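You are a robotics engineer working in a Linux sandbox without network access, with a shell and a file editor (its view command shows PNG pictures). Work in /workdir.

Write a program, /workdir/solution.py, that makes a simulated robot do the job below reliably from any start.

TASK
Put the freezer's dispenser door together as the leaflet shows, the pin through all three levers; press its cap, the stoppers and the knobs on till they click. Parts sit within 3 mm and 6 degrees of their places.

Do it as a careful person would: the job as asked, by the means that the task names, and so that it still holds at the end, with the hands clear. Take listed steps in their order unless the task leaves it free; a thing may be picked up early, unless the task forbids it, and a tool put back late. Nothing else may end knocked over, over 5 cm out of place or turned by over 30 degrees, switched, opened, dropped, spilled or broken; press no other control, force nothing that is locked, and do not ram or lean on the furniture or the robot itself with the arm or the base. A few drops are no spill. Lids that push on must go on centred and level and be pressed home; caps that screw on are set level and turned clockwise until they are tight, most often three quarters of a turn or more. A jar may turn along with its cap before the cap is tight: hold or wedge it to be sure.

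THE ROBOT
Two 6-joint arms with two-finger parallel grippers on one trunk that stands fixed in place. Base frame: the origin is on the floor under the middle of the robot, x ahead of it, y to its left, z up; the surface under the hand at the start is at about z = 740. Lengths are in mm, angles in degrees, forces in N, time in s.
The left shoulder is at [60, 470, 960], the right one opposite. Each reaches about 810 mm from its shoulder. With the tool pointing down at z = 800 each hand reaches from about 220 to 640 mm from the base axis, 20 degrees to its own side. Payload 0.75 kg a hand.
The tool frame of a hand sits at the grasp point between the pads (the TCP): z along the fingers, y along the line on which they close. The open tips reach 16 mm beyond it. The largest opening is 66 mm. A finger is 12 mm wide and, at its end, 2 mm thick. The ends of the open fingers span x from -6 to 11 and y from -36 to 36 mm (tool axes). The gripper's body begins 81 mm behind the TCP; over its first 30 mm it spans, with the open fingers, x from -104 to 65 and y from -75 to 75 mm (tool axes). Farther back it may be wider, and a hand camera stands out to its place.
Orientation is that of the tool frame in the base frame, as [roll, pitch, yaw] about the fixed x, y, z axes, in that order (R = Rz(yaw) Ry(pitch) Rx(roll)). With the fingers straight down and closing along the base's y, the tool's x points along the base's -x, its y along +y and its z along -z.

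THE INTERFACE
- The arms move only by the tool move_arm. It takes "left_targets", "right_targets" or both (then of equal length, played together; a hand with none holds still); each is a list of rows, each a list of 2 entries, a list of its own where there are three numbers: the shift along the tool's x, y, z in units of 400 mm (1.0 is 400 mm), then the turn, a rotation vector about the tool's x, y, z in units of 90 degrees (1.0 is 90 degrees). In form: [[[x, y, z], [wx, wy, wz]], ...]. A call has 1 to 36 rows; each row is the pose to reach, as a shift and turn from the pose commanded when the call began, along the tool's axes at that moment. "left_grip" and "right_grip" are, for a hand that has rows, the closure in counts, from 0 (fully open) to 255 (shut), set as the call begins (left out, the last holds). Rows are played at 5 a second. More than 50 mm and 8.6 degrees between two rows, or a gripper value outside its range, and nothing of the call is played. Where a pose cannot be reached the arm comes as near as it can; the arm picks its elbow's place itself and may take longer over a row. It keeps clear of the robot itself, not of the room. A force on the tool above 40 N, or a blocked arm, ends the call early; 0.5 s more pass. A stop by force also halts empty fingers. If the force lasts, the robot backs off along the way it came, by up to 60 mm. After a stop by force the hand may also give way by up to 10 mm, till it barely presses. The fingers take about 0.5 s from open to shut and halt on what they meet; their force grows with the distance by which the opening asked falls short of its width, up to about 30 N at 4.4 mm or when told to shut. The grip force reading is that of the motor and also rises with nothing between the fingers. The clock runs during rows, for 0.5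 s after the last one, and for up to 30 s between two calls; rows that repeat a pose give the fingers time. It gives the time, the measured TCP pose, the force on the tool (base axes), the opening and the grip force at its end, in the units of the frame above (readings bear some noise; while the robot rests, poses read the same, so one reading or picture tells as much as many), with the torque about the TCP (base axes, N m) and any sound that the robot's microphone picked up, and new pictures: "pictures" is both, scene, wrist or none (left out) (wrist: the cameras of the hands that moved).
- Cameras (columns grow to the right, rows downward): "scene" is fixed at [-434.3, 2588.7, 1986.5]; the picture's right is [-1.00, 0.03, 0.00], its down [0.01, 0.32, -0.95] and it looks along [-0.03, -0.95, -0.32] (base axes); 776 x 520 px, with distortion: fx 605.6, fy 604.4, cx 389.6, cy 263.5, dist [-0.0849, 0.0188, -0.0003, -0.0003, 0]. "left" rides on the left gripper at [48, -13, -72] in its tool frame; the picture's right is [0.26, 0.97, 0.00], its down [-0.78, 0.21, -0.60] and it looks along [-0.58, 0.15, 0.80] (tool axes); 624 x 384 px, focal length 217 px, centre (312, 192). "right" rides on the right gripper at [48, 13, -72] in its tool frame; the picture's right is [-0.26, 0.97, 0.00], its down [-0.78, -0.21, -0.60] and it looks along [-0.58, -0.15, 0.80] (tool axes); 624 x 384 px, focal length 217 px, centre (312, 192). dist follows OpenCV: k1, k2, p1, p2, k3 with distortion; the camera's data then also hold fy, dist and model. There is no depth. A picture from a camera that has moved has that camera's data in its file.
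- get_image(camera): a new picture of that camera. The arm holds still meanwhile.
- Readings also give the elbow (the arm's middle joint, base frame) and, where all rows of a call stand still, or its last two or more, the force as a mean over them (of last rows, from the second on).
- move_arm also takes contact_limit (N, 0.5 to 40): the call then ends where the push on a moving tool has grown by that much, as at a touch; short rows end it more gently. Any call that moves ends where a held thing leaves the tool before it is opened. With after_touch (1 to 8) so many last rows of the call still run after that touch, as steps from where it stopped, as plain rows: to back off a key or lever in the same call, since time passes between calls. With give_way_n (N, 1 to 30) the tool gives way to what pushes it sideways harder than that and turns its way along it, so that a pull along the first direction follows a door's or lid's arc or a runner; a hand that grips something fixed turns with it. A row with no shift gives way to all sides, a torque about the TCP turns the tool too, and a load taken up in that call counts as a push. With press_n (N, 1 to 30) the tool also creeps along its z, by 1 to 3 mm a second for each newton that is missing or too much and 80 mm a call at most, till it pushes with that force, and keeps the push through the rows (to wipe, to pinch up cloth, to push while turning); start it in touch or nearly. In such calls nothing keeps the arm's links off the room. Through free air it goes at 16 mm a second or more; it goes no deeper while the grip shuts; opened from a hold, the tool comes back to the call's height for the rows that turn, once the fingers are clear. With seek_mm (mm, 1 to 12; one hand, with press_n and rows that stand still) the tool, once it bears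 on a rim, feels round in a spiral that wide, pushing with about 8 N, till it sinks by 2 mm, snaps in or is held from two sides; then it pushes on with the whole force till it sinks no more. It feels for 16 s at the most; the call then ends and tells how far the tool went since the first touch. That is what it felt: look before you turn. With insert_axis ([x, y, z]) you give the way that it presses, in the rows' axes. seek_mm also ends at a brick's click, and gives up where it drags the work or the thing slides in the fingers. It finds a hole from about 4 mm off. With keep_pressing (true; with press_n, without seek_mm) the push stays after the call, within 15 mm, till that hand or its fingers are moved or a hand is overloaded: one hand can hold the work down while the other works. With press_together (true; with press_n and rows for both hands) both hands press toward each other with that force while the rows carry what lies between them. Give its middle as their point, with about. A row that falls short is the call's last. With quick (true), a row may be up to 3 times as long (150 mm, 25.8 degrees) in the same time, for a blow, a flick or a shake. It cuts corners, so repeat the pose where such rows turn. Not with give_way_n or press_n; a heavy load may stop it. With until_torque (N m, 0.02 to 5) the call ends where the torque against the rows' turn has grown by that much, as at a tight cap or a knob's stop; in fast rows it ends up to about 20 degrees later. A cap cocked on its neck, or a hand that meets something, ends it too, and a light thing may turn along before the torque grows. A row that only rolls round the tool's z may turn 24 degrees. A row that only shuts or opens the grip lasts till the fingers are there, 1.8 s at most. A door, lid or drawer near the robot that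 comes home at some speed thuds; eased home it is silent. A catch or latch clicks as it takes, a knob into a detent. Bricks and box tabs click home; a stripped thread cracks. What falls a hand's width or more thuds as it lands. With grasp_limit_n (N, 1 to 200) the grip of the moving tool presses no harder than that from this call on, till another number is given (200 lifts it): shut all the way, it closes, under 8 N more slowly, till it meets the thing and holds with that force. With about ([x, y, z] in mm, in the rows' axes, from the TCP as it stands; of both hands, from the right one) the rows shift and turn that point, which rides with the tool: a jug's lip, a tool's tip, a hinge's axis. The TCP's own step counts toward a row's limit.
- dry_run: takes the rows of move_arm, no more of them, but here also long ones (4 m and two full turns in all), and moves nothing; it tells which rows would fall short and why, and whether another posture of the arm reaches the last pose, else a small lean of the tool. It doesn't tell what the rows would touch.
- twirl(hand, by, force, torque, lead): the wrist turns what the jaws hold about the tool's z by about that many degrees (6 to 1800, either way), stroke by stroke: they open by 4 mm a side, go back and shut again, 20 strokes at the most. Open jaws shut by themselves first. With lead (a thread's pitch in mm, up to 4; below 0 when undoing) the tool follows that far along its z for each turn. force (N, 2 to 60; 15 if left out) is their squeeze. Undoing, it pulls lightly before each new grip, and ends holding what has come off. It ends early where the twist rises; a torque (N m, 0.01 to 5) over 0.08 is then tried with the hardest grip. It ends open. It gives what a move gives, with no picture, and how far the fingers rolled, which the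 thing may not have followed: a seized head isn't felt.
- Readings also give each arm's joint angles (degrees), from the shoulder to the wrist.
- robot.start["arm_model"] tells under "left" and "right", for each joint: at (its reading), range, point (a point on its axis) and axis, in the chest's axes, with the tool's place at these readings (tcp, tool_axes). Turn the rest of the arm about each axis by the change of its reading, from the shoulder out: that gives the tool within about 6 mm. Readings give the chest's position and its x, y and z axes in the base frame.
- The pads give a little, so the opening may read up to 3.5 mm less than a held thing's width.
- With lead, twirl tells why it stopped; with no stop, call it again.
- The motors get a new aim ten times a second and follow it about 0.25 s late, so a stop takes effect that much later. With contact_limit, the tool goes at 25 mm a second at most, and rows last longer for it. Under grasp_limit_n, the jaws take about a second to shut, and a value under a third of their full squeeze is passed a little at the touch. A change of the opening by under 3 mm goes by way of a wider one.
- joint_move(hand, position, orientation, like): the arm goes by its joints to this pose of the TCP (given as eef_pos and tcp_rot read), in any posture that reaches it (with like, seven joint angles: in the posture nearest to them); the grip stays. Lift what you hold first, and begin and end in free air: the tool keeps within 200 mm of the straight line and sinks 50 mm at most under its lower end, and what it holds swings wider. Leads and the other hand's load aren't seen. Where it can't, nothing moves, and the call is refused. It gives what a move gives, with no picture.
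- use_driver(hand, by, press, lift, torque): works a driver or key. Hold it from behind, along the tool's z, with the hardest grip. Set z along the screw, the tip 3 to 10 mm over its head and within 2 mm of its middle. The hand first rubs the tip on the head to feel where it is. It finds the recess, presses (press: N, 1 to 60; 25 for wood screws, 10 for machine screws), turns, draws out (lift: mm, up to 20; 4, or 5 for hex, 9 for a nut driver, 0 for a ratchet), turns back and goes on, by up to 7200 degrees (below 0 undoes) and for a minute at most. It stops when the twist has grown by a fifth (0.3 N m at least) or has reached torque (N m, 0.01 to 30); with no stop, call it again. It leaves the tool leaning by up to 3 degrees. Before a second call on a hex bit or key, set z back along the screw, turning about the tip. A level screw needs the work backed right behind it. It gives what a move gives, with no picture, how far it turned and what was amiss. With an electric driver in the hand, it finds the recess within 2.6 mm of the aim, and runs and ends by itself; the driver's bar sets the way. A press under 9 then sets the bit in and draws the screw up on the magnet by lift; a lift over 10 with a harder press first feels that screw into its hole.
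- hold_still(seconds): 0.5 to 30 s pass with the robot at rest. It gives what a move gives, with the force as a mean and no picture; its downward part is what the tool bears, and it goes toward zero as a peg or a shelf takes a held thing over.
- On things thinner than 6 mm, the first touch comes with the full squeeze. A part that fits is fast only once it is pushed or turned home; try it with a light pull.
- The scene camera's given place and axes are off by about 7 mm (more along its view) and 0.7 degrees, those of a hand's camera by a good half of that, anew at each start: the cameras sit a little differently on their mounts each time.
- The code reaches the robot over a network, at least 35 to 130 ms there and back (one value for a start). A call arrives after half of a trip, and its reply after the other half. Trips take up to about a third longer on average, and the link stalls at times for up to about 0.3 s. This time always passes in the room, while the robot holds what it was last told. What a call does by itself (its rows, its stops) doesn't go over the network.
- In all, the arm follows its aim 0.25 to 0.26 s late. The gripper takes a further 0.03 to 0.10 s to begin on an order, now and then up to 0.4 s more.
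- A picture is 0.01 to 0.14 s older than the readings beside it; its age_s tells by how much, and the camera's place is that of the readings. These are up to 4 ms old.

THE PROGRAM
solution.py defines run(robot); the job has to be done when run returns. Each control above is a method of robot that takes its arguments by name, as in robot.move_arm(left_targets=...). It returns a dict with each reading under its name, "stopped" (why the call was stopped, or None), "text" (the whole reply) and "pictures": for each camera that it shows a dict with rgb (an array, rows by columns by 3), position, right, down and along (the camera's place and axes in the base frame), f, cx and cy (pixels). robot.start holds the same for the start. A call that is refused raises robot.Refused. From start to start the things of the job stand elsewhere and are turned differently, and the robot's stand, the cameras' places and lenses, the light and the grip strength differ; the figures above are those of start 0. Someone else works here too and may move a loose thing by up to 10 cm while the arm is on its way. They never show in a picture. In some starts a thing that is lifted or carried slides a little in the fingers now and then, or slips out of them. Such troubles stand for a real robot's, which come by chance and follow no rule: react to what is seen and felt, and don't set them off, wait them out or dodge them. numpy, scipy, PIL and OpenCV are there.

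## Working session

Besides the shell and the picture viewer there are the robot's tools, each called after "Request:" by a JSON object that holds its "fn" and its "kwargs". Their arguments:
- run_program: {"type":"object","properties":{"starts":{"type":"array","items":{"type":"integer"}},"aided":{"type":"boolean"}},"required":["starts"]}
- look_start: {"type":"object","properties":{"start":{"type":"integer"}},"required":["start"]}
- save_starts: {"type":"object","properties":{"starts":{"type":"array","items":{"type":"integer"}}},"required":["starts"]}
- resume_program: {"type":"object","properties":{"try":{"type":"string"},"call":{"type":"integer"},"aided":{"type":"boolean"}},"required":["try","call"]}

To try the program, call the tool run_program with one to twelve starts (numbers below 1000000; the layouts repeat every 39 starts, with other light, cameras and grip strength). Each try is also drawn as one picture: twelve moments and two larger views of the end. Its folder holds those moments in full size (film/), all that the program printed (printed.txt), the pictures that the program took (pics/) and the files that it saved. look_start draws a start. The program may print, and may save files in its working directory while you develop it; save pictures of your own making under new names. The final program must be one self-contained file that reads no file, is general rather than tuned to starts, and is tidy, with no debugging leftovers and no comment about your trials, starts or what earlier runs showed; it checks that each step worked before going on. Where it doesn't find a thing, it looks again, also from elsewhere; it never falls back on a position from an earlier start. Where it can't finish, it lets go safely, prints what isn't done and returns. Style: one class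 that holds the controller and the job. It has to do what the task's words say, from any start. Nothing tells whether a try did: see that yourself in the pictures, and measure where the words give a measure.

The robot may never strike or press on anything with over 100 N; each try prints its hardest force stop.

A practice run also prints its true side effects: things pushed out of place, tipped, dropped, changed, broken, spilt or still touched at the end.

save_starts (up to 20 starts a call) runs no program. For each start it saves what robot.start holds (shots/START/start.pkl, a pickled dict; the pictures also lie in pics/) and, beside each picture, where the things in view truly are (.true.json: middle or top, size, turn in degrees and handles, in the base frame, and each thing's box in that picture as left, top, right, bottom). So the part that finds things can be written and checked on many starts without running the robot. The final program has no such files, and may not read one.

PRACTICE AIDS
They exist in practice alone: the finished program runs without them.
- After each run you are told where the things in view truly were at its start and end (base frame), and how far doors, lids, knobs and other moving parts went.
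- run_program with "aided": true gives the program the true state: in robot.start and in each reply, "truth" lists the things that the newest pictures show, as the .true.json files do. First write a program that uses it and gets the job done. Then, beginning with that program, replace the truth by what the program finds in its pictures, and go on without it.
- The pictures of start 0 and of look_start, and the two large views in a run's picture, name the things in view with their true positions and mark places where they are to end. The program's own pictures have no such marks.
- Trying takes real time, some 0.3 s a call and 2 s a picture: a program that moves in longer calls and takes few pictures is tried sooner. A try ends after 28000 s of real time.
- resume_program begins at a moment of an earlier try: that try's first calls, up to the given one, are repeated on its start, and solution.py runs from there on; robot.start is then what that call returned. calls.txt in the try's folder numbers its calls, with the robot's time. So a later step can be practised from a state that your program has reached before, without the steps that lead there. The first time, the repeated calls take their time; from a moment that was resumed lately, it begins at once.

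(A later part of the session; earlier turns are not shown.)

```bash
cd /workdir && cat src/d_see.py src/f_find.py src/g_plan.py
```

```text
# ---------------------------------------------------------------- pictures

def new_view(picture, camera, mask):
    """A picture made ready for edge fitting, with the camera's pose and the pixels that the hand covers."""
    image = cv2.GaussianBlur(picture["rgb"].astype(np.float32), (0, 0), 0.7)
    return Record(image=image, camera=camera, mask=mask, f=picture["f"],
                  centre=np.array([picture["cx"], picture["cy"]]) - 0.5, field=None,
                  dx=cv2.Sobel(image, -1, 1, 0, ksize=1) / 2, dy=cv2.Sobel(image, -1, 0, 1, ksize=1) / 2)


def project(view, points):
    """The pixels of points given in the camera's frame."""
    return points[..., :2] / np.maximum(points[..., 2:], 1e-3) * view.f + view.centre


def finger_mask(view, mount, opening):
    mask = np.zeros(view.image.shape[:2], np.uint8)
    for hull in finger_hulls(opening):
        corners = np.maximum(apply(inv(mount), hull), (-np.inf, -np.inf, 2))
        cv2.fillConvexPoly(mask, cv2.convexHull(project(view, corners).round().astype(np.int32)), 1)
    return cv2.dilate(mask, np.ones((7, 7), np.uint8)) > 0


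def uncovered(view, pixels):
    column, row = np.moveaxis(pixels.clip(-1, 9999).round().astype(int), -1, 0)
    height, width = view.mask.shape
    inside = (column > 2) & (column < width - 3) & (row > 2) & (row < height - 3)
    return inside & ~view.mask[row * inside, column * inside]


def sample(image, pixels, how=cv2.INTER_LINEAR):
    return cv2.remap(image, pixels.astype(np.float32), None, how, borderMode=cv2.BORDER_REPLICATE)


def visible(view, shape, T, others=()):
    """The shape's edge samples that show in the view, with how their pixels move under a step() of the shape."""
    seen = inv(view.camera) @ T
    eye = inv(seen)[:3, 3]
    points, out, shows, dark = outline(shape, eye)
    local = apply(seen, points)
    index = np.flatnonzero(shows & (local[:, 2] > 15) & uncovered(view, project(view, local)))
    index = index[~hides(shape, eye, points[index], 0.35)]
    for other, where in others:
        back = inv(where) @ view.camera
        index = index[~hides(other, back[:3, 3], apply(back, local[index]), -0.5)]
    local, points = local[index], points[index]
    depth = local[:, 2, None, None]
    shift = view.f / depth * (seen[:2, :3] - local[:, :2, None] / depth * seen[2, :3])
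    tangent = np.einsum("nij,nj->ni", shift, shape.edges[index, 3:6])
    normal = unit(tangent)[:, ::-1] * (1, -1)
    normal[np.einsum("ni,nij,nj->n", normal, shift, out[index]) < 0] *= -1
    return Record(index=index, pixel=project(view, local), normal=normal, dark=dark[index],
                  weight=shape.edges[index, 13] * np.minimum(1, norm(tangent)),
                  motion=np.concatenate([shift, np.radians(np.cross(points[:, None], shift))], axis=2))


def edge_strength(across, along, image):
    """Near 1 for a clear edge of the direction asked for, near 0 for none."""
    contrast = np.maximum(norm(across) - 1.5 * norm(along) - 1, 0) / (0.5 * image.mean(-1) + 25)
    return contrast / (contrast + 0.12)


def match_edges(view, edges, sigma):
    """For each edge sample, how far along its normal the picture's edge lies and how sure that is."""
    reach = int(2.5 * sigma + 1)
    steps = np.arange(-reach - 0.5, reach + 0.6, 0.5)
    pixels = edges.pixel[:, None] + steps[:, None] * edges.normal[:, None]
    dx, dy, image = (sample(layer, pixels, cv2.INTER_CUBIC) for layer in (view.dx, view.dy, view.image))
    nx, ny = edges.normal.T[..., None, None]
    across = dx * nx + dy * ny
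    strength = edge_strength(across, dy * nx - dx * ny, image) * (across.sum(2) * edges.dark[:, None] >= 0)
    size = norm(across)
    before, here, after = size[:, :-2], size[:, 1:-1], size[:, 2:]
    miss = steps[1:-1] + (0.25 * (before - after) / np.minimum(before - 2 * here + after, -1e-6)).clip(-0.5, 0.5)
    weight = strength[:, 1:-1] * (here >= before) * (here > after) * np.exp(-miss**2 / (2 * sigma**2))
    total = weight.sum(1)
    return (weight * miss).sum(1) / (total + 1e-9), total / (total + 0.25)


def refine(views, shape, T, guess, prior, others=(), sigmas=(2.5, 2, 1.5, 1.2, 1, 0.8, 0.7, 0.7)):
    """Moves the pose T until the shape's edges lie on those of the views; prior is what is known about the guess."""
    for sigma in sigmas:
        information, pull, found, total = np.zeros((6, 6)), np.zeros(6), 0.0, 0.0
        for view in views:
            edges = visible(view, shape, T, others)
            if len(edges.index):
                miss, sure = match_edges(view, edges, sigma)
                rows = np.einsum("ni,nij->nj", edges.normal, edges.motion)
                weight = sure * edges.weight / 2
                information += rows.T @ (rows * weight[:, None])
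                pull += rows.T @ (weight * miss)
                found, total = found + sure @ edges.weight, total + edges.weight.sum()
        T = T @ step(np.linalg.solve(information + prior, pull + prior @ offset(inv(T) @ guess)))
    moved = offset(inv(guess) @ T)
    return Record(pose=T, information=information, score=found / (total + 5), seen=total, surprise=moved @ prior @ moved)


def edge_field(view):
    """Blurred edge strength for sixteen directions of the step from dark to light, for rough searches."""
    if view.field is None:
        layers = []
        for angle in np.radians(np.arange(16) * 22.5):
            across = view.dx * float(np.cos(angle)) + view.dy * float(np.sin(angle))
            along = view.dy * float(np.cos(angle)) - view.dx * float(np.sin(angle))
            strength = edge_strength(across, along, view.image) * (across.sum(2) > 0)
            strength[view.mask] = 0.15
            layers.append(cv2.GaussianBlur(cv2.dilate(strength, np.ones((3, 3))), (0, 0), 1.5))
        view.field = (np.array(layers) * 255).astype(np.uint8)
    return view.field


def locate(views, shape, guess, spread, others=(), tries=4):
    """The pose near the guess (spread: covariance, or six deviations) in which the shape best fits the views."""
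    covariance = np.diag(np.square(spread, dtype=float)) if np.ndim(spread) == 1 else spread
    prior, root = np.linalg.inv(covariance), np.linalg.cholesky(covariance)
    random, starts = np.random.default_rng(0), []

    def merit(about, steps):
        total, weights = np.zeros(len(steps)), 1e-9
        for view in views:
            edges = visible(view, shape, about, others)
            some = slice(None, None, len(edges.index) // 160 + 1)
            field = edge_field(view)
            column, row = (edges.pixel[some, :, None] + edges.motion[some] @ steps.T).round().astype(int).swapaxes(0, 1)
            at = row.clip(0, field.shape[1] - 1), column.clip(0, field.shape[2] - 1)
            way = np.round(bearing(edges.normal[some].T) / 22.5).astype(int)[:, None]
            values = np.maximum(field[(way % 16, *at)], field[((way + 8) % 16, *at)] * (edges.dark[some, None] == 0))
            total, weights = total + edges.weight[some] @ values / 255, weights + edges.weight[some].sum()
        return total / weights

    if tries:
        steps = 1.3 * random.standard_normal((4000, 6)) @ root.T
        for share in (0.4, 0.2, 0.1):
            best = steps[np.argsort(-merit(guess, steps))[:60]]
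            steps = np.vstack([best, best.repeat(30, 0) + share * random.standard_normal((1800, 6)) @ root.T])
        steps = steps[np.argsort(-merit(guess, steps))]
        while len(steps) and len(starts) < tries:
            starts.append(guess @ step(steps[0]))
            steps = steps[norm(np.linalg.solve(root, (steps - steps[0]).T).T) > 1]
    fits = [refine(views, shape, T, guess, prior, others) for T in [guess] + starts]
    return max(fits, key=lambda fit: fit.score - 0.002 * fit.surprise)

    # ------------------------------------------------------------ finding things

    def survey(self, arm, stations):
        """Pictures of the table; a station is a distance from the shoulder, a turn inward and a tilt."""
        self.park(self.other(arm))
        for reach, turn, tilt in stations:
            heading = -SIDE[arm.hand] * turn
            T = leaning(shoulder(arm.hand) + apply(spin(Z * heading), (reach, 0, 30)), heading, tilt)
            if self.gap(arm, T, arm.opening) >= 25 and self.travel(arm, T):
                self.views.append(self.look(arm))

    def study_door(self, arm):
        """Calibrates the arm on the door, seen in several postures."""
        self.park(self.other(arm))
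        seen = 0
        for turn, tilt in ((0, 25), (45, 40), (-45, 40), (0, 56), (30, 8), (-30, 16), (60, 56), (-60, 56)):
            view = self.look_at(arm, apply(self.door.pose, (-15, 0, -10)), 190, turn, tilt)
            if view:
                self.views.append(view)
                seen += self.sight_door(view)
            if seen == 5:
                break
        return seen >= 3

    # ------------------------------------------------------------ planning

    def strain(self, arm, poses):
        """A cost for each of many tool poses: it grows near the joints' ends and is infinite beyond them."""
        q = self.posture(arm, poses)
        margin = joint_margin(q)
        return np.where(margin > 1, ((14 - margin).clip(0) / 6)**2 + (q[..., 3] / 120)**2 + (q[..., 5] / 170)**2, np.inf)

    def way_out(self, arm, T, opening, part):
        """The cost of having the open hand round a part at T, and the best shift that takes the hand away."""
        gap, best = self.gap(arm, T, opening, part), (np.inf, None)
        if gap > 1:
            level = abs(T[2, 1]) < 0.1
            for way in (-T[:3, 2], unit(Z - T[:3, 2]), Z)[:3 if level else 1]:
                if joint_margin(self.posture(arm, pose(way * AWAY) @ T)) > 0:
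                    least = min(gap, *(self.gap(arm, pose(way * AWAY * k / 3) @ T, opening, part) for k in (1, 2, 3)))
                    best = min(best, (tightness(least), way * AWAY), key=lambda choice: choice[0])
                    if least == gap:
                        break
        return best

    def pick_cost(self, arm, T, part):
        return self.way_out(arm, T, open_width(part.kind, T), part)[0]

    def seat_cost(self, arm, T, part, seat):
        """The cost of bringing a part to its seat with the tool ending at T."""
        cost = self.way_out(arm, T, part.kind.width + 10, part)[0]
        for share in (1, 0.5) if cost < np.inf else ():
            before = pose(-seat[:3, :3] @ part.kind.way * (part.kind.travel + HOVER) * share) @ T
            cost = max(cost, tightness(self.gap(arm, before, part.kind.width, part)), self.strain(arm, before))
        return cost

    def cheapest(self, arm, poses, cost_of, budget=np.inf):
        """The cost and the index of the best of these tool poses, if it is within the budget."""
        strains, best = self.strain(arm, poses), (np.inf, None)
        for k in np.argsort(strains):
            if strains[k] >= min(budget, best[0] - 0.3):
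                break
            cost = strains[k] + cost_of(poses[k])
            if cost < min(budget, best[0]):
                best = cost, k
        return best

    def plan_grasp(self, part, place, seat, budget=np.inf):
        """The best arm and grasp for a part at this place; with a seat, one that can take it straight there."""
        kind, choices, best = part.kind, [], None
        for arm in self.arms:
            picks = place @ kind.turns @ kind.grasps[:, None]
            ends = picks if seat is None else seat @ kind.turns @ kind.holds[:, None]
            bounds = kind.costs + self.strain(arm, picks).min(1) + (seat is not None) * self.strain(arm, ends).min(1).clip(max=999)
            choices += [(bound, arm, k, picks[k], ends[k]) for k, bound in enumerate(bounds) if bound < 999]
        for bound, arm, k, picks, ends in sorted(choices, key=lambda choice: choice[0]):
            if bound >= budget:
                break
            cost = kind.costs[k]
            if seat is not None:
                cost += self.cheapest(arm, ends, lambda T: self.seat_cost(arm, T, part, seat), budget - cost)[0]
            more, turn = self.cheapest(arm, picks, lambda T: self.pick_cost(arm, T, part), budget - cost)
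            if turn is not None:
                best = Record(part=part, arm=arm, cost=cost + more, grasp=kind.turns[turn] @ kind.grasps[k],
                              hold=inv(kind.turns[turn] @ kind.holds[k]))
                budget = best.cost - 0.3
        return best

    def plan_fetch(self, parts, seat):
        """The best way to get one of these parts to the seat, straight or by way of a place on the table."""
        plans = [self.plan_grasp(part, part.pose, seat, 30) for part in parts]
        best = min(filter(None, plans), key=lambda plan: plan.cost, default=None)
        for part in parts:
            plan = self.plan_grasp(part, part.pose, None, (best.cost if best else 99) - DETOUR)
            if plan:
                best, best.cost = plan, plan.cost + DETOUR
        return best

    def plan_seat(self, arm, seat):
        """The cost of seating the held part, and how it is to be turned there."""
        turns = arm.held.kind.turns
        cost, turn = self.cheapest(arm, seat @ turns @ inv(arm.hold), lambda T: self.seat_cost(arm, T, arm.held, seat))
        return cost, turns[turn or 0]

    def plan_set_down(self, arm, seat):
        """Where to stand the held part so that it can be gripped anew for its seat."""
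        part, kind = arm.held, arm.held.kind
        others = [thing for thing in self.things if thing is not part]
        spots = [pose(spot) for spot in self.free_spots()
                 if room(spot + np.outer((45, 75), Z), -20, others) >= 25 and room(spot[None] + Z * 5, 20, others) >= 25]
        yaws = np.array([spin(Z * angle) for angle in range(0, 360, 24)])
        choices = []
        for place in (np.array(spots)[:, None] @ (yaws if len(kind.turns) == 1 else yaws[:1])).reshape(-1, 4, 4):
            choices.append((self.strain(arm, place @ kind.turns @ inv(arm.hold)).min(), place))
        ends = [kind.costs + self.seat_costs(taker, part, seat) for taker in self.arms]
        places = np.array([place for strain, place in choices if strain < np.inf])
        bounds = np.array([strain for strain, _ in choices if strain < np.inf])
        onward = np.full(len(places), 50.0)
        for taker, costs in zip(self.arms, ends):
            for k in np.argsort(costs)[:12 if len(kind.turns) == 1 else 3]:
                strains = self.strain(taker, places[:, None] @ kind.turns @ kind.grasps[k]).min(1)
                onward = np.minimum(onward, costs[k] + strains)
        best = np.inf, None
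        for k in np.argsort(bounds + onward)[:60]:
            if bounds[k] + onward[k] >= best[0] - 1:
                break
            ends = places[k] @ kind.turns @ inv(arm.hold)
            cost, turn = self.cheapest(arm, ends, lambda T: self.pick_cost(arm, T, part), 6)
            if turn is not None:
                plan = self.plan_grasp(part, places[k], seat, min(onward[k] + 4, 30))
                cost += plan.cost if plan else 50
                best = min(best, (cost, places[k] @ kind.turns[turn]), key=lambda choice: choice[0])
        return best[1]

    def seat_costs(self, arm, part, seat):
        """For each of the part's grasps, the cost of seating it so held."""
        kind = part.kind
        return np.array([self.cheapest(arm, seat @ kind.turns @ hold, lambda T: self.seat_cost(arm, T, part, seat), 20)[0]
                         if np.allclose(hold, grasp) else np.inf for hold, grasp in zip(kind.holds, kind.grasps)])
```

```bash
cd /workdir && cat src/e_move.py src/h_skill.py
```

```text
# ---------------------------------------------------------------- the controller and the job

STIFFNESS = np.array([86, 280, 225, 40, 76, 15.0])      # N m per radian
FRICTION = np.array([0.32, 0.78, 0.45, 0, 0, 0])        # how far an aim must lead a joint before it moves
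DEAD_BAND = np.array([0.04, 0.04, 0.06, 0, 0, 0])
DOUBT = np.r_[np.tile([0.35, 0.4, 0.4, 2, 1.5, 4, 0.7, 0.7, 0.7, 0.3, 0.3, 0.3], 2), 12, 12, 0.3, 0.05, 0.05, 4]
SURVEY = ((230, 5, 0), (250, 35, 0), (360, 55, 0), (380, 20, 0), (540, 18, 10), (470, 42, 0), (600, 42, 15))
AWAY, HOVER = 45, 16                                    # how far the hand draws back; the gap before a seat
DETOUR = 9                                              # the cost of setting a part down on its way
SLACK = np.diag(np.square([0.3, 0.3, 0.3, 0.08, 0.08, 0.08]))


class DoorAssembly:
    def __init__(self, robot):
        self.robot = robot
        self.things, self.sightings, self.views = [], [], []
        self.steps = leaflet_steps()
        self.door, self.door_guess = None, None
        self.errors, self.covariance = np.zeros(len(DOUBT)), np.diag(DOUBT**2)
        self.left, self.right = self.arms = [self.new_arm(hand) for hand in HANDS]
        self.take_reading(robot.start)

    # ------------------------------------------------------------ moving

    def new_arm(self, hand):
        """An arm's state. The camera's place on the hand is measured on the fingers."""
        start, first = self.robot.start, 12 * HANDS.index(hand)
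        picture = start["pictures"][hand]
        mount = inv(read_pose(start, hand)) @ camera_pose(picture)
        view = new_view(picture, mount, np.zeros(picture["rgb"].shape[:2], bool))
        fingers = locate([view], finger_shape(start[hand + "_grip_width"]), np.eye(4), [3.5] * 3 + [0.4] * 3)
        return Record(hand=hand, mount=inv(fingers.pose) @ mount, aim=read_pose(start, hand), slack=np.eye(4),
                      sag=np.array([0, 0.7, 0.4, 0, 0.2, 0]), offsets=slice(first, first + 6),
                      tweak=slice(first + 6, first + 12), held=None, hold=None, clouds={})

    def take_reading(self, reply):
        self.reply = reply
        for arm in self.arms:
            arm.q = inverse(arm.hand, read_pose(reply, arm.hand))
            arm.opening = reply[arm.hand + "_grip_width"]

    def tool(self, arm, q=None):
        """Where the tool truly is when the joints read q."""
        q = arm.q if q is None else q
        return arm.slack @ forward(arm.hand, q + self.errors[arm.offsets]) @ step(self.errors[arm.tweak])

    def posture(self, arm, T):
        """What the joints read when the tool truly is at T."""
        return inverse(arm.hand, inv(arm.slack) @ T @ inv(step(self.errors[arm.tweak]))) - self.errors[arm.offsets]

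    def wake(self, arm):
        """Commands the pose that the arm has, so that the pose which later rows start from is known."""
        place, turn, angles = (self.reply[arm.hand + key] for key in ("_eef_pos", "_tcp_rot", "_joint angles"))
        arm.aim = read_pose(self.reply, arm.hand)
        self.take_reading(self.robot.joint_move(hand=arm.hand, position=place, orientation=turn, like=angles))

    def play(self, arm, aims, **options):
        """Sends the tool through these poses, in rows and calls that the robot takes; False if it was stopped."""
        poses = [arm.aim]
        for T in aims:
            last, change = poses[-1], offset(inv(poses[-1]) @ T)
            count = int(max(norm(change[:3]) / 45, norm(change[3:]) / 8)) + 1
            poses += [last @ step(change * (k + 1) / count) for k in range(count)]
        for first in range(1, len(poses), 36):
            batch = poses[first:first + 36]
            rows = [(offset(inv(arm.aim) @ T).reshape(2, 3) / [[400], [90]]).tolist() for T in batch]
            self.take_reading(self.robot.move_arm(**{arm.hand + "_targets": rows}, **options))
            arm.aim = batch[-1]
            if self.reply["stopped"]:
                arm.aim = read_pose(self.reply, arm.hand)
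                return False
            if "out of reach" in self.reply["text"]:
                arm.aim = forward(arm.hand, arm.q - arm.sag)
                return False
        return True

    def drive(self, arm, postures, force=None, learn=False, **options):
        """Runs the joints through these postures. The aims make up for their sag and friction and, with a force
        (N, base axes), lead them by as much as it takes for the tool to push with it."""
        reached, ways, aims = arm.q, np.zeros(6), []
        for q in postures:
            moves = np.abs(q - reached) > DEAD_BAND
            reached, ways = np.where(moves, q, reached), np.where(moves, np.sign(q - reached), ways)
            aims = (aims or [arm.q + ways * FRICTION]) + [reached + ways * FRICTION]
        if force is not None:
            bend = np.degrees(jacobian(arm.hand, arm.q)[:3].T @ force / 1000 / STIFFNESS)
            aims = [aim + bend for aim in aims]
        done = self.play(arm, [forward(arm.hand, aim - arm.sag) for aim in aims + aims[-1:]], **options)
        if done and learn:
            arm.sag += ((arm.q - reached) * np.abs(ways) * [0.2, 0.6, 0.6, 0.25, 0.35, 0.25]).clip(-0.4, 0.4)
        return done

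    def line(self, arm, T, pace):
        """The postures on the straight way to T, pace mm apart."""
        start = self.tool(arm)
        change = offset(inv(start) @ T)
        count = int(max(norm(change[:3]) / pace, norm(change[3:]) / 5)) + 1
        return [self.posture(arm, start @ step(change * (k + 1) / count)) for k in range(count)]

    def move(self, arm, T, within=None, point=PAD, pace=10):
        """Moves straight to T, and corrects until the point (in the tool's frame) is within so many mm."""
        for _ in range(7):
            if not self.drive(arm, self.line(arm, T, pace), learn=True):
                return False
            if within is None or norm(apply(self.tool(arm), point) - apply(T, point)) < within:
                break
        return True

    def set_opening(self, arm, opening):
        if abs(opening - arm.opening) > 1:
            self.play(arm, [arm.aim], **{arm.hand + "_grip": int(np.clip(255 - opening * 255 / WIDE, 0, 255))})

    def gap(self, arm, T, opening, skip=None):
        """How much room the hand has at T, up to 25 mm; the fingertips count as 4 mm farther off."""
        key = round(opening)
        if key not in arm.clouds:
            points = hand_cloud(arm.mount, key)
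            arm.clouds[key] = points, np.interp(points[:, 2], (-30, 10), (0, 4))
        points, allowance = arm.clouds[key]
        return room(apply(T, points), allowance, [thing for thing in self.things if thing not in (skip, arm.held)])

    def way_gap(self, arm, q):
        """The room of the whole arm, with what it holds, in this posture."""
        T, frames = self.tool(arm, q), joint_frames(arm.hand, q)
        others = [thing for thing in self.things if thing is not arm.held]
        gaps = [self.gap(arm, T, arm.opening), room(spaced(frames[2][:3, 3], frames[3][:3, 3], 30), -40, others)]
        if arm.held:
            gaps.append(room(apply(T @ arm.hold, arm.held.kind.cloud), 0, others))
        return min(gaps)

    def travel(self, arm, T):
        """Takes the tool to T through free air, rising over what is in the way; False if there is no way."""
        arm.slack = np.eye(4)
        start, goal = arm.q, self.posture(arm, T)
        needed = min(20, self.way_gap(arm, start) - 1, self.way_gap(arm, goal) - 1)
        for up, down in sorted(itertools.product((0, 5, 10, 16, 24, 34), repeat=2), key=sum):
            corners = [start, raised(start, up), raised(goal, down), goal]
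            path = [q for a, b in zip(corners, corners[1:]) for q in joint_line(arm.hand, a, b, 14)]
            if all(self.way_gap(arm, q) >= needed for q in path):
                return self.drive(arm, [q for a, b in zip(corners, corners[1:]) for q in joint_line(arm.hand, a, b, 35)]
                                  or [goal])
        return False

    def park(self, arm):
        """Takes the hand up and out to its own side."""
        rest = leaning(shoulder(arm.hand) + (270, -30 * SIDE[arm.hand], 60), 0, 10)
        if norm(self.tool(arm)[:3, 3] - rest[:3, 3]) > 40:
            self.travel(arm, rest)

    def other(self, arm):
        return self.left if arm is self.right else self.right

    # ------------------------------------------------------------ looking and calibrating

    def look(self, arm):
        picture = self.robot.get_image(camera=arm.hand)["pictures"][arm.hand]
        view = new_view(picture, self.tool(arm) @ arm.mount, None)
        view.arm, view.q, view.mask = arm, arm.q, finger_mask(view, arm.mount, arm.opening)
        return view

    def blockers(self, but):
        """What may hide a thing from the camera."""
        held = {id(arm.held): self.tool(arm) @ arm.hold for arm in self.arms if arm.held}
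        return [(thing.shape, held.get(id(thing), thing.pose)) for thing in self.things if thing is not but]

    def door_error(self, arm, q, seen):
        """By how much the arm's model misplaces a door that its camera saw so, and how that grows with the errors."""
        frames = joint_frames(arm.hand, q + self.errors[arm.offsets])
        frames = inv(self.door.pose) @ np.array(frames[:6] + [frames[6] @ step(self.errors[arm.tweak])] * 3)
        axes = frames[range(9), :3, (2, 1, 1, 2, 1, 2, 0, 1, 2)]
        twists = np.hstack([np.radians(np.cross(frames[:, :3, 3], axes)), axes]).T
        slopes = np.zeros((6, len(DOUBT)))
        slopes[:, arm.offsets], slopes[:, -6:] = twists[:, :6], -np.eye(6)
        slopes[:, arm.tweak] = np.hstack([np.vstack([axes[6:].T, np.zeros((3, 3))]), twists[:, 6:]])
        return offset(frames[-1] @ arm.mount @ seen), slopes

    def calibrate(self):
        """Fits the arms' joint offsets and the door's pose to all sightings of the door."""
        for _ in range(3):
            information, pull = np.diag(DOUBT**-2), -self.errors / DOUBT**2
            for sighting in self.sightings:
                error, slopes = self.door_error(sighting.arm, sighting.q, sighting.seen)
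                weight = sighting.weight / (1 + sighting.misfit / 12)
                information, pull = information + slopes.T @ weight @ slopes, pull - slopes.T @ weight @ error
            self.covariance = np.linalg.inv(information)
            self.errors += self.covariance @ pull
            self.door.pose = self.door_guess @ step(self.errors[-6:])
            for sighting in self.sightings:
                sighting.error = self.door_error(sighting.arm, sighting.q, sighting.seen)[0]
                sighting.misfit = sighting.error @ sighting.weight @ sighting.error
        for thing in self.things:
            if thing.seat is not None:
                thing.pose = self.door.pose @ thing.seat

    def sight_door(self, view):
        """Finds the door in the view and corrects the arm by it; False if it doesn't show well enough."""
        arm = view.arm
        arm.slack = np.eye(4)
        view.camera = self.tool(arm, view.q) @ arm.mount
        slopes = self.door_error(arm, view.q, inv(view.camera) @ self.door.pose)[1]
        spread = slopes @ self.covariance @ slopes.T + 9 * SLACK
        fit = locate([view], DOOR, self.door.pose, spread, self.blockers(self.door), 8 if spread.trace() > 12 else 2)
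        if fit.score < 0.36 or fit.seen < 100 or fit.surprise > 40:
            return False
        noise = 4 * np.linalg.inv(fit.information + 1e-3 * np.eye(6))
        sighting = Record(arm=arm, q=view.q, seen=inv(view.camera) @ fit.pose, misfit=0,
                          weight=np.linalg.inv(noise + SLACK))
        self.sightings.append(sighting)
        self.calibrate()
        arm.slack = self.door.pose @ step(-SLACK @ sighting.weight @ sighting.error) @ inv(self.door.pose)
        view.camera = self.tool(arm, view.q) @ arm.mount
        return True

    def look_at(self, arm, target, distance, turn=0, tilt=25):
        """A view of the target from this distance, about so turned from the shoulder's direction and so tilted."""
        ahead = bearing(target - shoulder(arm.hand)) + turn
        spot = apply(arm.mount, unit((0, -0.42, 1)) * distance)
        choices = sorted(itertools.product(range(-90, 91, 15), range(0, 81, 8)),
                         key=lambda choice: choice[0]**2 + 4 * (choice[1] - tilt)**2)
        for heading, lean in choices:
            T = leaning(target, ahead + heading, lean) @ pose(-spot)
            if joint_margin(self.posture(arm, T)) > 5 and self.gap(arm, T, arm.opening) > 22 and self.travel(arm, T):
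                return self.look(arm)
        return None

    # ------------------------------------------------------------ handling parts

    def measure(self, view, thing, guess, spread, tries=3):
        """The thing's pose as the view shows it, or None if it isn't there."""
        fit = locate([view], thing.shape, guess, spread, self.blockers(thing), tries)
        return fit.pose if fit.score > 0.3 and fit.seen > 12 and fit.surprise < 30 else None

    def measure_hold(self, view, doubt=1):
        """Measures how the part lies in the fingers."""
        arm = view.arm
        tool = view.camera @ inv(arm.mount)
        spread = spread_about(inv(arm.hold) @ pose(PAD), np.array([1.5, 0.3, 1.5, 0.8, 3, 1.5]) * doubt)
        found = self.measure(view, arm.held, tool @ arm.hold, spread)
        if found is not None:
            arm.hold = inv(tool) @ found
        return found is not None

    def pick(self, plan):
        """Takes a fresh look at the part, grips it and lifts it; False if it isn't in the hand then."""
        arm, part = plan.arm, plan.part
        self.park(self.other(arm))
        opening = open_width(part.kind, part.pose @ plan.grasp)
        away = self.way_out(arm, part.pose @ plan.grasp, opening, part)[1]
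        self.set_opening(arm, opening)
        if not self.travel(arm, pose(away) @ part.pose @ plan.grasp):
            return False
        spread = spread_about(inv(part.pose) @ pose(apply(part.pose, part.middle)), (4, 4, 1.2, 0.4, 0.4, 5))
        found = self.measure(self.look(arm), part, part.pose, spread)
        if found is None:
            return False
        shift = apply(found, part.middle) - apply(part.pose, part.middle)
        part.pose = pose(shift) @ part.pose if len(part.kind.turns) > 1 else found
        T = part.pose @ plan.grasp
        self.move(arm, pose(away * 0.55) @ T, 1.5)
        self.move(arm, T, 1)
        self.set_opening(arm, 0)
        if abs(arm.opening + 1.5 - part.kind.width) > 5:
            self.set_opening(arm, opening)
            self.move(arm, pose(away) @ T)
            return False
        arm.held, arm.hold = part, inv(self.tool(arm)) @ T @ plan.hold
        self.move(arm, pose(Z * 6) @ T)
        self.move(arm, pose(away + Z * 6) @ T)
        return self.measure_hold(self.look(arm), 1.5 + abs(T[2, 1]) * 20)

    def push(self, arm, goal, way, most, stride=5):
        """Goes along the way to the goal, pushing harder, up to most N, where it is held up. Gives what is missing."""
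        force, missing = 0, (goal - self.tool(arm))[:3, 3] @ way
        while missing > 0.4 and force <= most:
            lead = min(missing, stride if force == 0 else 2.5)
            done = self.drive(arm, self.line(arm, pose(way * (lead - missing)) @ goal, 3), way * force)
            before, missing = missing, (goal - self.tool(arm))[:3, 3] @ way
            self.note('push', force, missing, self.reply[arm.hand + '_ft_force'], (self.tool(arm) - goal)[:3, 3], self.heard())
            if not done:
                break
            if before - missing < 0.5 * lead:
                force += 4
            elif before - missing > 1.3 * lead + 1:
                force = max(0, force - 2)
        return missing

    def heard(self):
        return [line for line in self.reply["text"].split("\n") if ":" not in line or "sound" in line or "click" in line]

    def let_go(self, arm):
        """Takes the load off, opens the fingers and draws the hand back."""
        part, opening = arm.held, arm.held.kind.width + 10
        self.drive(arm, [arm.q])
        T = self.tool(arm)
        part.pose = T @ arm.hold
        away = self.way_out(arm, T, opening, part)[1]
        arm.held = None
        self.set_opening(arm, opening)
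        self.move(arm, pose(-T[:3, 2] * AWAY if away is None else away) @ T)

    def set_down(self, arm, place):
        """Stands the held part on the table."""
        foot = apply(arm.hold, (0, 0, 0))
        if not self.travel(arm, pose(Z * 25) @ place @ inv(arm.hold)):
            return False
        self.measure_hold(self.look(arm))
        T = place @ inv(arm.hold)
        self.move(arm, pose(Z * 5) @ T, 1.5, foot)
        self.push(arm, pose(-Z * 5) @ T, -Z, 0, 3)
        self.let_go(arm)
        return True

    def insert(self, arm, task, turn):
        """Brings the held part before its seat, lines it up by sight and pushes it home."""
        part, kind = arm.held, arm.held.kind
        for back in (HOVER, 4):
            seat = self.door.pose @ task.seat @ turn
            way = seat[:3, :3] @ kind.way
            before = pose(-way * (kind.travel + back)) @ seat @ inv(arm.hold)
            if not (self.travel(arm, before) if back == HOVER else self.move(arm, before, 1.5)):
                return False
            view = self.look(arm)
            self.sight_door(view)
            self.measure_hold(view)
        goal, nose = self.door.pose @ task.seat @ turn @ inv(arm.hold), apply(arm.hold, kind.nose)
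        self.move(arm, pose(-way * (kind.travel + 2.5)) @ goal, 0.7, nose)
        self.note('lined', apply(inv(goal), apply(self.tool(arm), nose)) - nose, offset(inv(goal) @ self.tool(arm))[3:])
        if self.push(arm, pose(-way * (kind.travel - 7)) @ goal, way, 8, 4) > 3:
            self.move(arm, pose(-way * (kind.travel + HOVER)) @ goal)
            return False
        self.push(arm, pose(way * 2) @ goal, way, kind.force, 10)
        self.let_go(arm)
        part.seat = task.seat
        part.pose = self.door.pose @ part.seat
        return True

    def inspect(self, arm, part, task):
        """How far a part is from its seat, as a shift and a turn on the door; None if it can't be seen."""
        view = self.look(arm)
        self.sight_door(view)
        seat = self.door.pose @ task.seat
        found = self.measure(view, part, seat, np.r_[0.7 + 3 * np.abs(part.kind.way), 1.5, 1.5, 1.5])
        return None if found is None else offset(inv(seat) @ found)
```

```bash
cd /workdir && cat tails/base.py tails/t1.py dev.py sv.py; ls runs/016_start0; ls runs/016_start0/pics | head -5; sed -n 320,360p runs/016_start0/calls.txt | cut -c1-260
```

```text
import pickle, time, traceback, sys
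np.set_printoptions(suppress=True, linewidth=200, precision=1)
KINDS = {'draw valve': VALVE, 'twist valve': VALVE, 'prime stopper': STOPPER, 'draw lever': LEVER, 'lever knob': KNOB, 'pin cap': CAP, 'pivot pin': PIN}
class Spy:
    def __init__(s, robot): s.r = robot; s.start = robot.start; s.Refused = robot.Refused; s.n = 0; s.truth = [robot.start.get('truth')]; s.log = []; s.t = 0
    def __getattr__(s, name):
        def call(**k):
            r = getattr(s.r, name)(**k); s.n += 1; s.t = r.get('time', s.t)
            if r.get('truth') and r.get('pictures'): s.truth.append(r['truth'])
            if r.get('pictures'): s.rgb = list(r['pictures'].values())[0]['rgb']
            s.log.append((s.n, name, {a: b for a, b in r.items() if a not in ('pictures', 'truth', 'text')}))
            return r
        return call
class Dev(DoorAssembly):
    def __init__(s, robot):
        s.pics = []; s.moves = []; s.notes = []; s.cpu = time.process_time(); super().__init__(Spy(robot))
    def note(s, *a):
        t = ' '.join(str(round(float(x), 2)) if isinstance(x, (float, np.floating)) else str(x) for x in a); s.notes.append('[%d] ' % s.robot.n + t)
    def look(s, arm):
        v = super().look(arm); v.n = s.robot.n
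        s.pics.append(dict(n=v.n, hand=arm.hand, q=arm.q, opening=arm.opening, mount=arm.mount, camera=v.camera, f=v.f, cx=v.centre[0] + .5, cy=v.centre[1] + .5, rgb=s.robot.rgb, truth=s.robot.truth[-1])); return v
    def drive(s, arm, postures, force=None, **k):
        q0, sag = arm.q, arm.sag.copy(); r = super().drive(arm, postures, force, **k)
        s.moves.append(dict(n=s.robot.n, hand=arm.hand, q0=q0, path=np.array(postures), aim=inverse(arm.hand, arm.aim), q=arm.q, sag=sag, force=force, held=arm.held is not None, done=r)); return r
    def sight_door(s, view):
        r = super().sight_door(view); s.note('door', view.arm.hand, r, *((s.sightings[-1].error, s.sightings[-1].misfit) if r else ())); return r
    def measure(s, view, thing, guess, spread, tries=3):
        fit = locate([view], thing.shape, guess, spread, s.blockers(thing), tries); s.note('fit', thing.colour, fit.score, fit.seen, fit.surprise, offset(inv(guess) @ fit.pose))
        [p for p in s.pics if p['n'] == view.n][0].setdefault('fits', []).append((thing.shape, inv(view.camera) @ fit.pose))
        return fit.pose if fit.score > 0.3 and fit.seen > 12 and fit.surprise < 30 else None
    def free_spots(s):
        return [apply(s.door.pose, (x, y, -106)) for x in range(-190, 200, 30) for y in range(-420, 421, 30)]
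    def save(s):
        open('notes.txt', 'w').write('\n'.join(s.notes) + '\n')
        pickle.dump(dict(pics=s.pics, moves=s.moves, errors=s.errors, door=s.door and s.door.pose, truth=s.robot.truth, log=s.robot.log), open('log.pkl', 'wb'))
        print('calls', s.robot.n, 'pics', len(s.pics), 'cpu %.0f' % (time.process_time() - s.cpu))
def run(robot):
    job = Dev(robot)
    try: main(job)
    except Exception: print(traceback.format_exc()[-900:])
    finally: job.save()
def latest(j, name):
    return [[t for t in T if t['name'] == name] for T in j.robot.truth if any(t['name'] == name for t in T)][-1]
def true_fixtures(j):
    c = latest(j, 'dispenser door')[0]['centre']
    j.door_guess = pose((c[0] + 1, c[1], DOOR_TOP)); j.door = new_thing(DOOR, j.door_guess); j.things.append(j.door)
    j.things.append(new_thing(BINDER, pose((c[0] + 301 - 142, c[1] - 580, TABLE))))
def true_leaflet(j):
    t = latest(j, 'leaflet')[0]; j.things.append(new_thing(LEAFLET, pose((*t['centre'][:2], TABLE), Z * (t['yaw'] + 90)) @ pose(-96 * X, Y * 27)))
def true_parts(j):
    seen = {}
    for T in j.robot.truth:
        for t in T: seen[t['name'], round(t['centre'][0] / 8), round(t['centre'][1] / 8)] = t
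    c = latest(j, 'dispenser door')[0]['centre']; knobs = ['cream', 'pink', 'brown']; out = []
    for t in seen.values():
        k = KINDS.get(t['name'])
        if k is None or any(norm(np.array(t['centre']) - o) < 10 for o in out): continue
        out.append(t['centre']); T = pose((*t['centre'][:2], TABLE))
        if k is LEVER: T = T @ spin(Z * (t['yaw'] + 90)) @ pose(-16 * X)
        if k is PIN: T = pose(np.array(t['centre']) + Y * 98, X * 90)
        col = knobs.pop(0) if k is KNOB else {'draw valve': 'white', 'twist valve': 'blue', 'prime stopper': 'red', 'pin cap': 'green'}.get(t['name'], 'steel')
        j.things.append(new_thing(k.shape, T, k, col))
    j.things += [new_thing(HOLDER, pose((c[0] + 50, c[1] - 220, TABLE))), new_thing(CRADLE, pose((c[0] - 124, c[1] - 226, TABLE)))]
def begin(j):
    true_fixtures(j)
    for arm in j.arms: j.wake(arm)
    for arm in j.arms: j.survey(arm, SURVEY)
    try: true_leaflet(j)
    except IndexError: print('no leaflet'); j.things.append(new_thing(LEAFLET, pose(j.door.pose[:3, 3] + (165, 0, -106), Y * 27)))
    for arm in j.arms[::-1]: j.study_door(arm)
    true_parts(j)
def checkpoint(j, name):
    d = {k: v for k, v in j.__dict__.items() if k not in ('robot', 'pics', 'moves', 'notes', 'views', 'reply')}
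    class P(pickle.Pickler):
        def persistent_id(s, o):
            for n in ('VALVE', 'STOPPER', 'LEVER', 'PIN', 'CAP', 'KNOB', 'DOOR'):
                if o is globals()[n]: return n
    P(open('cp_%s_%d.pkl' % (name, j.robot.n), 'wb')).dump(d)
def restore(j, f):
    class U(pickle.Unpickler):
        def persistent_load(s, n): return globals()[n]
    j.__dict__.update(U(open(f, 'rb')).load()); j.take_reading(j.robot.start); j.steps = [Record(**{**n.__dict__, 'done': o.done}) for o, n in zip(j.steps, leaflet_steps())]
    for k in range(99): next(NUMBERS)
def simple(j, task):
    for attempt in range(4):
        seat = j.door.pose @ task.seat
        parts = [p for p in j.things if p.kind is task.kind and p.colour == task.colour and p.seat is None]
        plan = j.plan_fetch(parts, seat); arm = plan.arm; G = plan.part.pose @ plan.grasp
        j.note('PLAN', task.name, arm.hand, plan.cost, plan.part.pose[:2, 3], 'tilt', between(G[:3, 2], -Z), 'head', bearing(-G[:3, 0] + G[:3, 2]))
        if not j.pick(plan):
            j.note('pick failed', arm.opening)
            if not arm.held: continue
        j.note('held', arm.opening, offset(inv(plan.hold) @ arm.hold))
        cost, turn = j.plan_seat(arm, seat)
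        if cost > 14: j.note('relay', cost); j.set_down(arm, j.plan_set_down(arm, seat)); continue
        if not (j.insert(arm, task, turn) or j.insert(arm, task, turn)): print(task.name, 'not in'); return False
        e = j.inspect(arm, plan.part, task); print(task.name, e); j.note('RESULT', e); task.done = True; return True
def main(j):
    begin(j); checkpoint(j, 'begin')
    for k, task in enumerate(j.steps[:8]):
        if not simple(j, task): break
        checkpoint(j, str(k))
import pickle,glob,sys,time
from scipy.optimize import least_squares
open('/tmp/all_src.py','w').write(''.join(open(_f).read() for _f in sorted(glob.glob('/workdir/src/[a-y]_*.py')))); exec(compile(open('/tmp/all_src.py').read(),'/tmp/all_src.py','exec'))
np.set_printoptions(suppress=True,linewidth=200,precision=2)
def read_pose(r,h):
    T=pose(r[h+'_eef_pos']); T[:3,:3]=Rotation.from_euler('xyz',r[h+'_tcp_rot'],degrees=True).as_matrix(); return T
def given(pic):
    T=pose(pic['position']); T[:3,:3]=Rotation.from_matrix(np.array([pic['right'],pic['down'],pic['along']]).T).as_matrix(); return T
def draw(view,items,sc=2,box=None,mask=False,gamma=.7):
    im=cv2.resize(np.clip(getattr(view,'rgb',view.image),0,255).astype(np.uint8)[:,:,::-1],None,fx=sc,fy=sc,interpolation=cv2.INTER_CUBIC)
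    im=(255*(im/255.)**gamma).astype(np.uint8)
    for k,(sh,T) in enumerate(items):
        e=visible(view,sh,T,[o for j,o in enumerate(items) if j!=k])
        for p in e.pixel: cv2.circle(im,tuple(((p+.5)*sc*16-8).astype(int)),10,[(0,255,0),(0,0,255),(0,255,255),(255,0,255)][k%4],-1,cv2.LINE_AA,4)
    if mask: cv2.drawContours(im,cv2.findContours(cv2.resize(view.mask.astype(np.uint8),im.shape[1::-1],interpolation=0),cv2.RETR_LIST,1)[0],-1,(255,0,255),1)
    im=cv2.rotate(im,cv2.ROTATE_180)
    return im if box is None else im[int(box[1]*sc):int(box[3]*sc),int(box[0]*sc):int(box[2]*sc)]
def tile(ims,cols,name='/workdir/m.png'):
    H=max(i.shape[0] for i in ims); W=max(i.shape[1] for i in ims)
    ims=[np.pad(i,((0,H-i.shape[0]),(0,W-i.shape[1]),(0,0))) for i in ims]
    while len(ims)%cols: ims.append(ims[0]*0)
    cv2.imwrite(name,np.vstack([np.hstack(ims[i:i+cols]) for i in range(0,len(ims),cols)]))
def label(im,t):
    im=im.copy(); cv2.putText(im,t,(4,14),0,.5,(0,0,0),3); cv2.putText(im,t,(4,14),0,.5,(0,255,255),1); return im
def bundle(build,P,free,views,Ts,sigs=(1.5,1,.7,.7),prior=(.01,)*6,psig=3.,eps=.05,groups=None):
    """shape parameters + one pose per group of views; build(P,view)"""
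    P=dict(P); Ts=[T.copy() for T in Ts]; P0=dict(P); T0=[T.copy() for T in Ts]; m=len(free); N=m+6*len(Ts); groups=groups or list(range(len(views)))
    for sig in sigs:
        for it in range(2):
            H=np.zeros((N,N)); g=np.zeros(N); stat=[]; cache={}
            for j,v in zip(groups,views):
                key=getattr(v,'key',0)
                if key not in cache: cache[key]=build(P,key),[build({**P,k:P[k]+eps},key) for k in free]
                sh,alt=cache[key]; T=Ts[j]; e=visible(v,sh,T)
                if len(e.index)<5: continue
                miss,w=match_edges(v,e,sig); sure=w; w=w*e.weight; S=inv(v.camera)@T; eye=inv(S)[:3,3]; J=np.zeros((len(miss),N))
                for k,a in enumerate(alt):
                    if len(a.edges)==len(sh.edges): J[:,k]=np.clip(((project(v,apply(S,outline(a,eye)[0][e.index]))-e.pixel)*e.normal).sum(1)/eps,-10,10)
                J[:,m+6*j:m+6*j+6]=np.einsum('ni,nij->nj',e.normal,e.motion)
                H+=J.T@(J*w[:,None]); g+=J.T@(w*miss); stat.append((len(w),w.sum()/e.weight.sum(),np.sqrt((w*miss**2).sum()/w.sum())))
            pw=np.r_[np.full(m,1/psig**2),np.tile(prior,len(Ts))]
            x0=np.r_[[P0[k]-P[k] for k in free],np.concatenate([offset(inv(T)@t0) for T,t0 in zip(Ts,T0)])]
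            d=np.linalg.solve(H+np.diag(pw),g+pw*x0)
            for k,x in zip(free,d): P[k]+=x
            Ts=[T@step(d[m+6*j:][:6]) for j,T in enumerate(Ts)]
    return P,Ts,np.array(stat)
def load_views(run,recal=True):
    L=pickle.load(open(run+'/log.pkl','rb')); V=[]
    for p in L['pics']:
        k=12*HANDS.index(p['hand']); e=L['errors']
        v=new_view(p,forward(p['hand'],p['q']+e[k:k+6])@step(e[k+6:k+12])@p['mount'] if recal else p['camera'],None); v.mask=finger_mask(v,p['mount'],p['opening']); v.rgb=p['rgb']; v.n=p['n']; v.hand=p['hand']; v.truth=p['truth']; V.append(v)
    return L,V
def ortho(v,z=740,box=(100,1000,-800,700),res=2):
    x,y=np.meshgrid(np.arange(box[1],box[0],-res),np.arange(box[3],box[2],-res),indexing='ij'); P=apply(inv(v.camera),np.stack([x,y,0*x+z],-1)); px=project(v,P)
    return sample(v.image,px)*(uncovered(v,px)&(P[...,2]>10))[...,None]
from dev import *
L=pickle.load(open(sys.argv[1]+'/log.pkl','rb')); sc=float(sys.argv[2]); cols=int(sys.argv[3]); idx=eval(sys.argv[4]) if len(sys.argv)>4 else range(len(L['pics']))
tile([label(cv2.resize(cv2.rotate(L['pics'][i]['rgb'][:,:,::-1],cv2.ROTATE_180),None,fx=sc,fy=sc,interpolation=cv2.INTER_AREA if sc<1 else cv2.INTER_CUBIC),'%d [%d] %s'%(i,L['pics'][i]['n'],L['pics'][i]['hand'][0])) for i in idx],cols,'/workdir/m2.png')
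calls.txt
cp_0_98.pkl
cp_1_140.pkl
cp_2_181.pkl
cp_3_223.pkl
cp_4_266.pkl
cp_5_310.pkl
cp_6_356.pkl
cp_7_395.pkl
cp_begin_53.pkl
film
film.png
log.pkl
notes.txt
pics
printed.txt
solution.py
000_left.json
000_left.png
000_right.json
000_right.png
000_scene.json
320 488.6 s move_arm
321 489.9 s move_arm
322 490.9 s move_arm
323 492.2 s move_arm
324 494.2 s move_arm
325 494.4 s get_image
326 500.4 s move_arm
327 500.5 s get_image
328 502.6 s move_arm
329 503.9 s move_arm
330 505.2 s move_arm
331 506.4 s move_arm
332 506.5 s get_image
333 508.5 s move_arm
334 509.8 s move_arm
335 511.3 s move_arm
336 512.8 s move_arm
337 514.2 s move_arm
338 515.5 s move_arm
339 516.7 s move_arm
340 518.0 s move_arm
341 519.2 s move_arm
342 521.0 s move_arm
343 522.5 s move_arm
344 524.0 s move_arm
345 525.6 s move_arm
346 527.1 s move_arm
347 528.4 s move_arm
348 529.6 s move_arm
349 531.0 s move_arm
350 532.5 s move_arm
351 534.1 s move_arm
352 535.4 s move_arm
353 536.6 s move_arm
354 537.7 s move_arm
355 539.7 s move_arm
356 539.9 s get_image
357 542.0 s move_arm
358 546.2 s move_arm
359 546.3 s get_image
360 548.4 s move_arm
```

```bash
cd /workdir && cat runs/016_start0/printed.txt | head -40; python - <<'E'
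import pickle
L=pickle.load(open('runs/016_start0/log.pkl','rb'))
print([(i,p['n']) for i,p in enumerate(L['pics'])])
for n,name,r in L['log']:
    if 140<n<182 and name=='move_arm' or n in (335,336,337,338,341,342): print(n,{k:v for k,v in r.items() if not k.startswith(('left','right','chest'))})
E
python sv.py runs/016_start0 1 2 "[54,55,56,57,58,59]"
```

```text
draw valve [ 0.1  0.1  1.  -0.1  0.2  0. ]
twist valve [-0.   0.   0.5  0.1  0.5  0. ]
draw valve [-0.1 -0.   0.7 -0.2 -0.  -0. ]
stopper [-0.2 -0.  -0.1  0.1 -0.3 -0. ]
stopper [-0.  -0.3 -0.3  0.5 -0.  -0. ]
lever [ 1.1  0.2  0.2 -0.2 -0.4 -0.1]
lever None
lever [ 0.7 -0.3  0.4 -0.1  0.  -0.2]
calls 395 pics 64 cpu 32
[(0, 5), (1, 7), (2, 9), (3, 11), (4, 13), (5, 15), (6, 17), (7, 20), (8, 22), (9, 24), (10, 26), (11, 28), (12, 30), (13, 32), (14, 34), (15, 36), (16, 38), (17, 40), (18, 42), (19, 45), (20, 47), (21, 49), (22, 51), (23, 53), (24, 56), (25, 66), (26, 68), (27, 72), (28, 98), (29, 101), (30, 112), (31, 114), (32, 117), (33, 140), (34, 143), (35, 151), (36, 153), (37, 156), (38, 181), (39, 184), (40, 192), (41, 194), (42, 198), (43, 223), (44, 227), (45, 237), (46, 239), (47, 246), (48, 266), (49, 270), (50, 284), (51, 286), (52, 292), (53, 310), (54, 313), (55, 325), (56, 327), (57, 332), (58, 356), (59, 359), (60, 366), (61, 368), (62, 376), (63, 395)]
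141 {'stopped': None, 'time': 224.7}
142 {'stopped': None, 'time': 227.7}
144 {'stopped': None, 'time': 229.9}
145 {'stopped': None, 'time': 231.1}
146 {'stopped': None, 'time': 232.4}
147 {'stopped': None, 'time': 234.0}
148 {'stopped': None, 'time': 235.1}
149 {'stopped': None, 'time': 236.3}
150 {'stopped': None, 'time': 238.4}
152 {'stopped': None, 'time': 243.8}
154 {'stopped': None, 'time': 245.9}
155 {'stopped': None, 'time': 247.1}
157 {'stopped': None, 'time': 249.0}
158 {'stopped': None, 'time': 250.2}
159 {'stopped': None, 'time': 251.5}
160 {'stopped': None, 'time': 252.8}
161 {'stopped': None, 'time': 254.1}
162 {'stopped': None, 'time': 255.3}
163 {'stopped': None, 'time': 256.6}
164 {'stopped': None, 'time': 258.0}
165 {'stopped': None, 'time': 259.3}
166 {'stopped': None, 'time': 261.3}
167 {'stopped': None, 'time': 263.2}
168 {'stopped': None, 'time': 265.0}
169 {'stopped': None, 'time': 266.9}
170 {'stopped': None, 'time': 268.9}
171 {'stopped': None, 'time': 270.8}
172 {'stopped': None, 'time': 272.4}
173 {'stopped': None, 'time': 273.9}
174 {'stopped': None, 'time': 275.1}
175 {'stopped': None, 'time': 276.4}
176 {'stopped': None, 'time': 277.6}
177 {'stopped': None, 'time': 278.9}
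178 {'stopped': None, 'time': 280.3}
179 {'stopped': None, 'time': 281.4}
180 {'stopped': None, 'time': 283.4}
335 {'stopped': None, 'time': 511.3}
336 {'stopped': None, 'time': 512.8}
337 {'stopped': None, 'time': 514.2}
338 {'stopped': None, 'time': 515.5}
341 {'stopped': None, 'time': 519.2}
342 {'stopped': None, 'time': 521.0}
```

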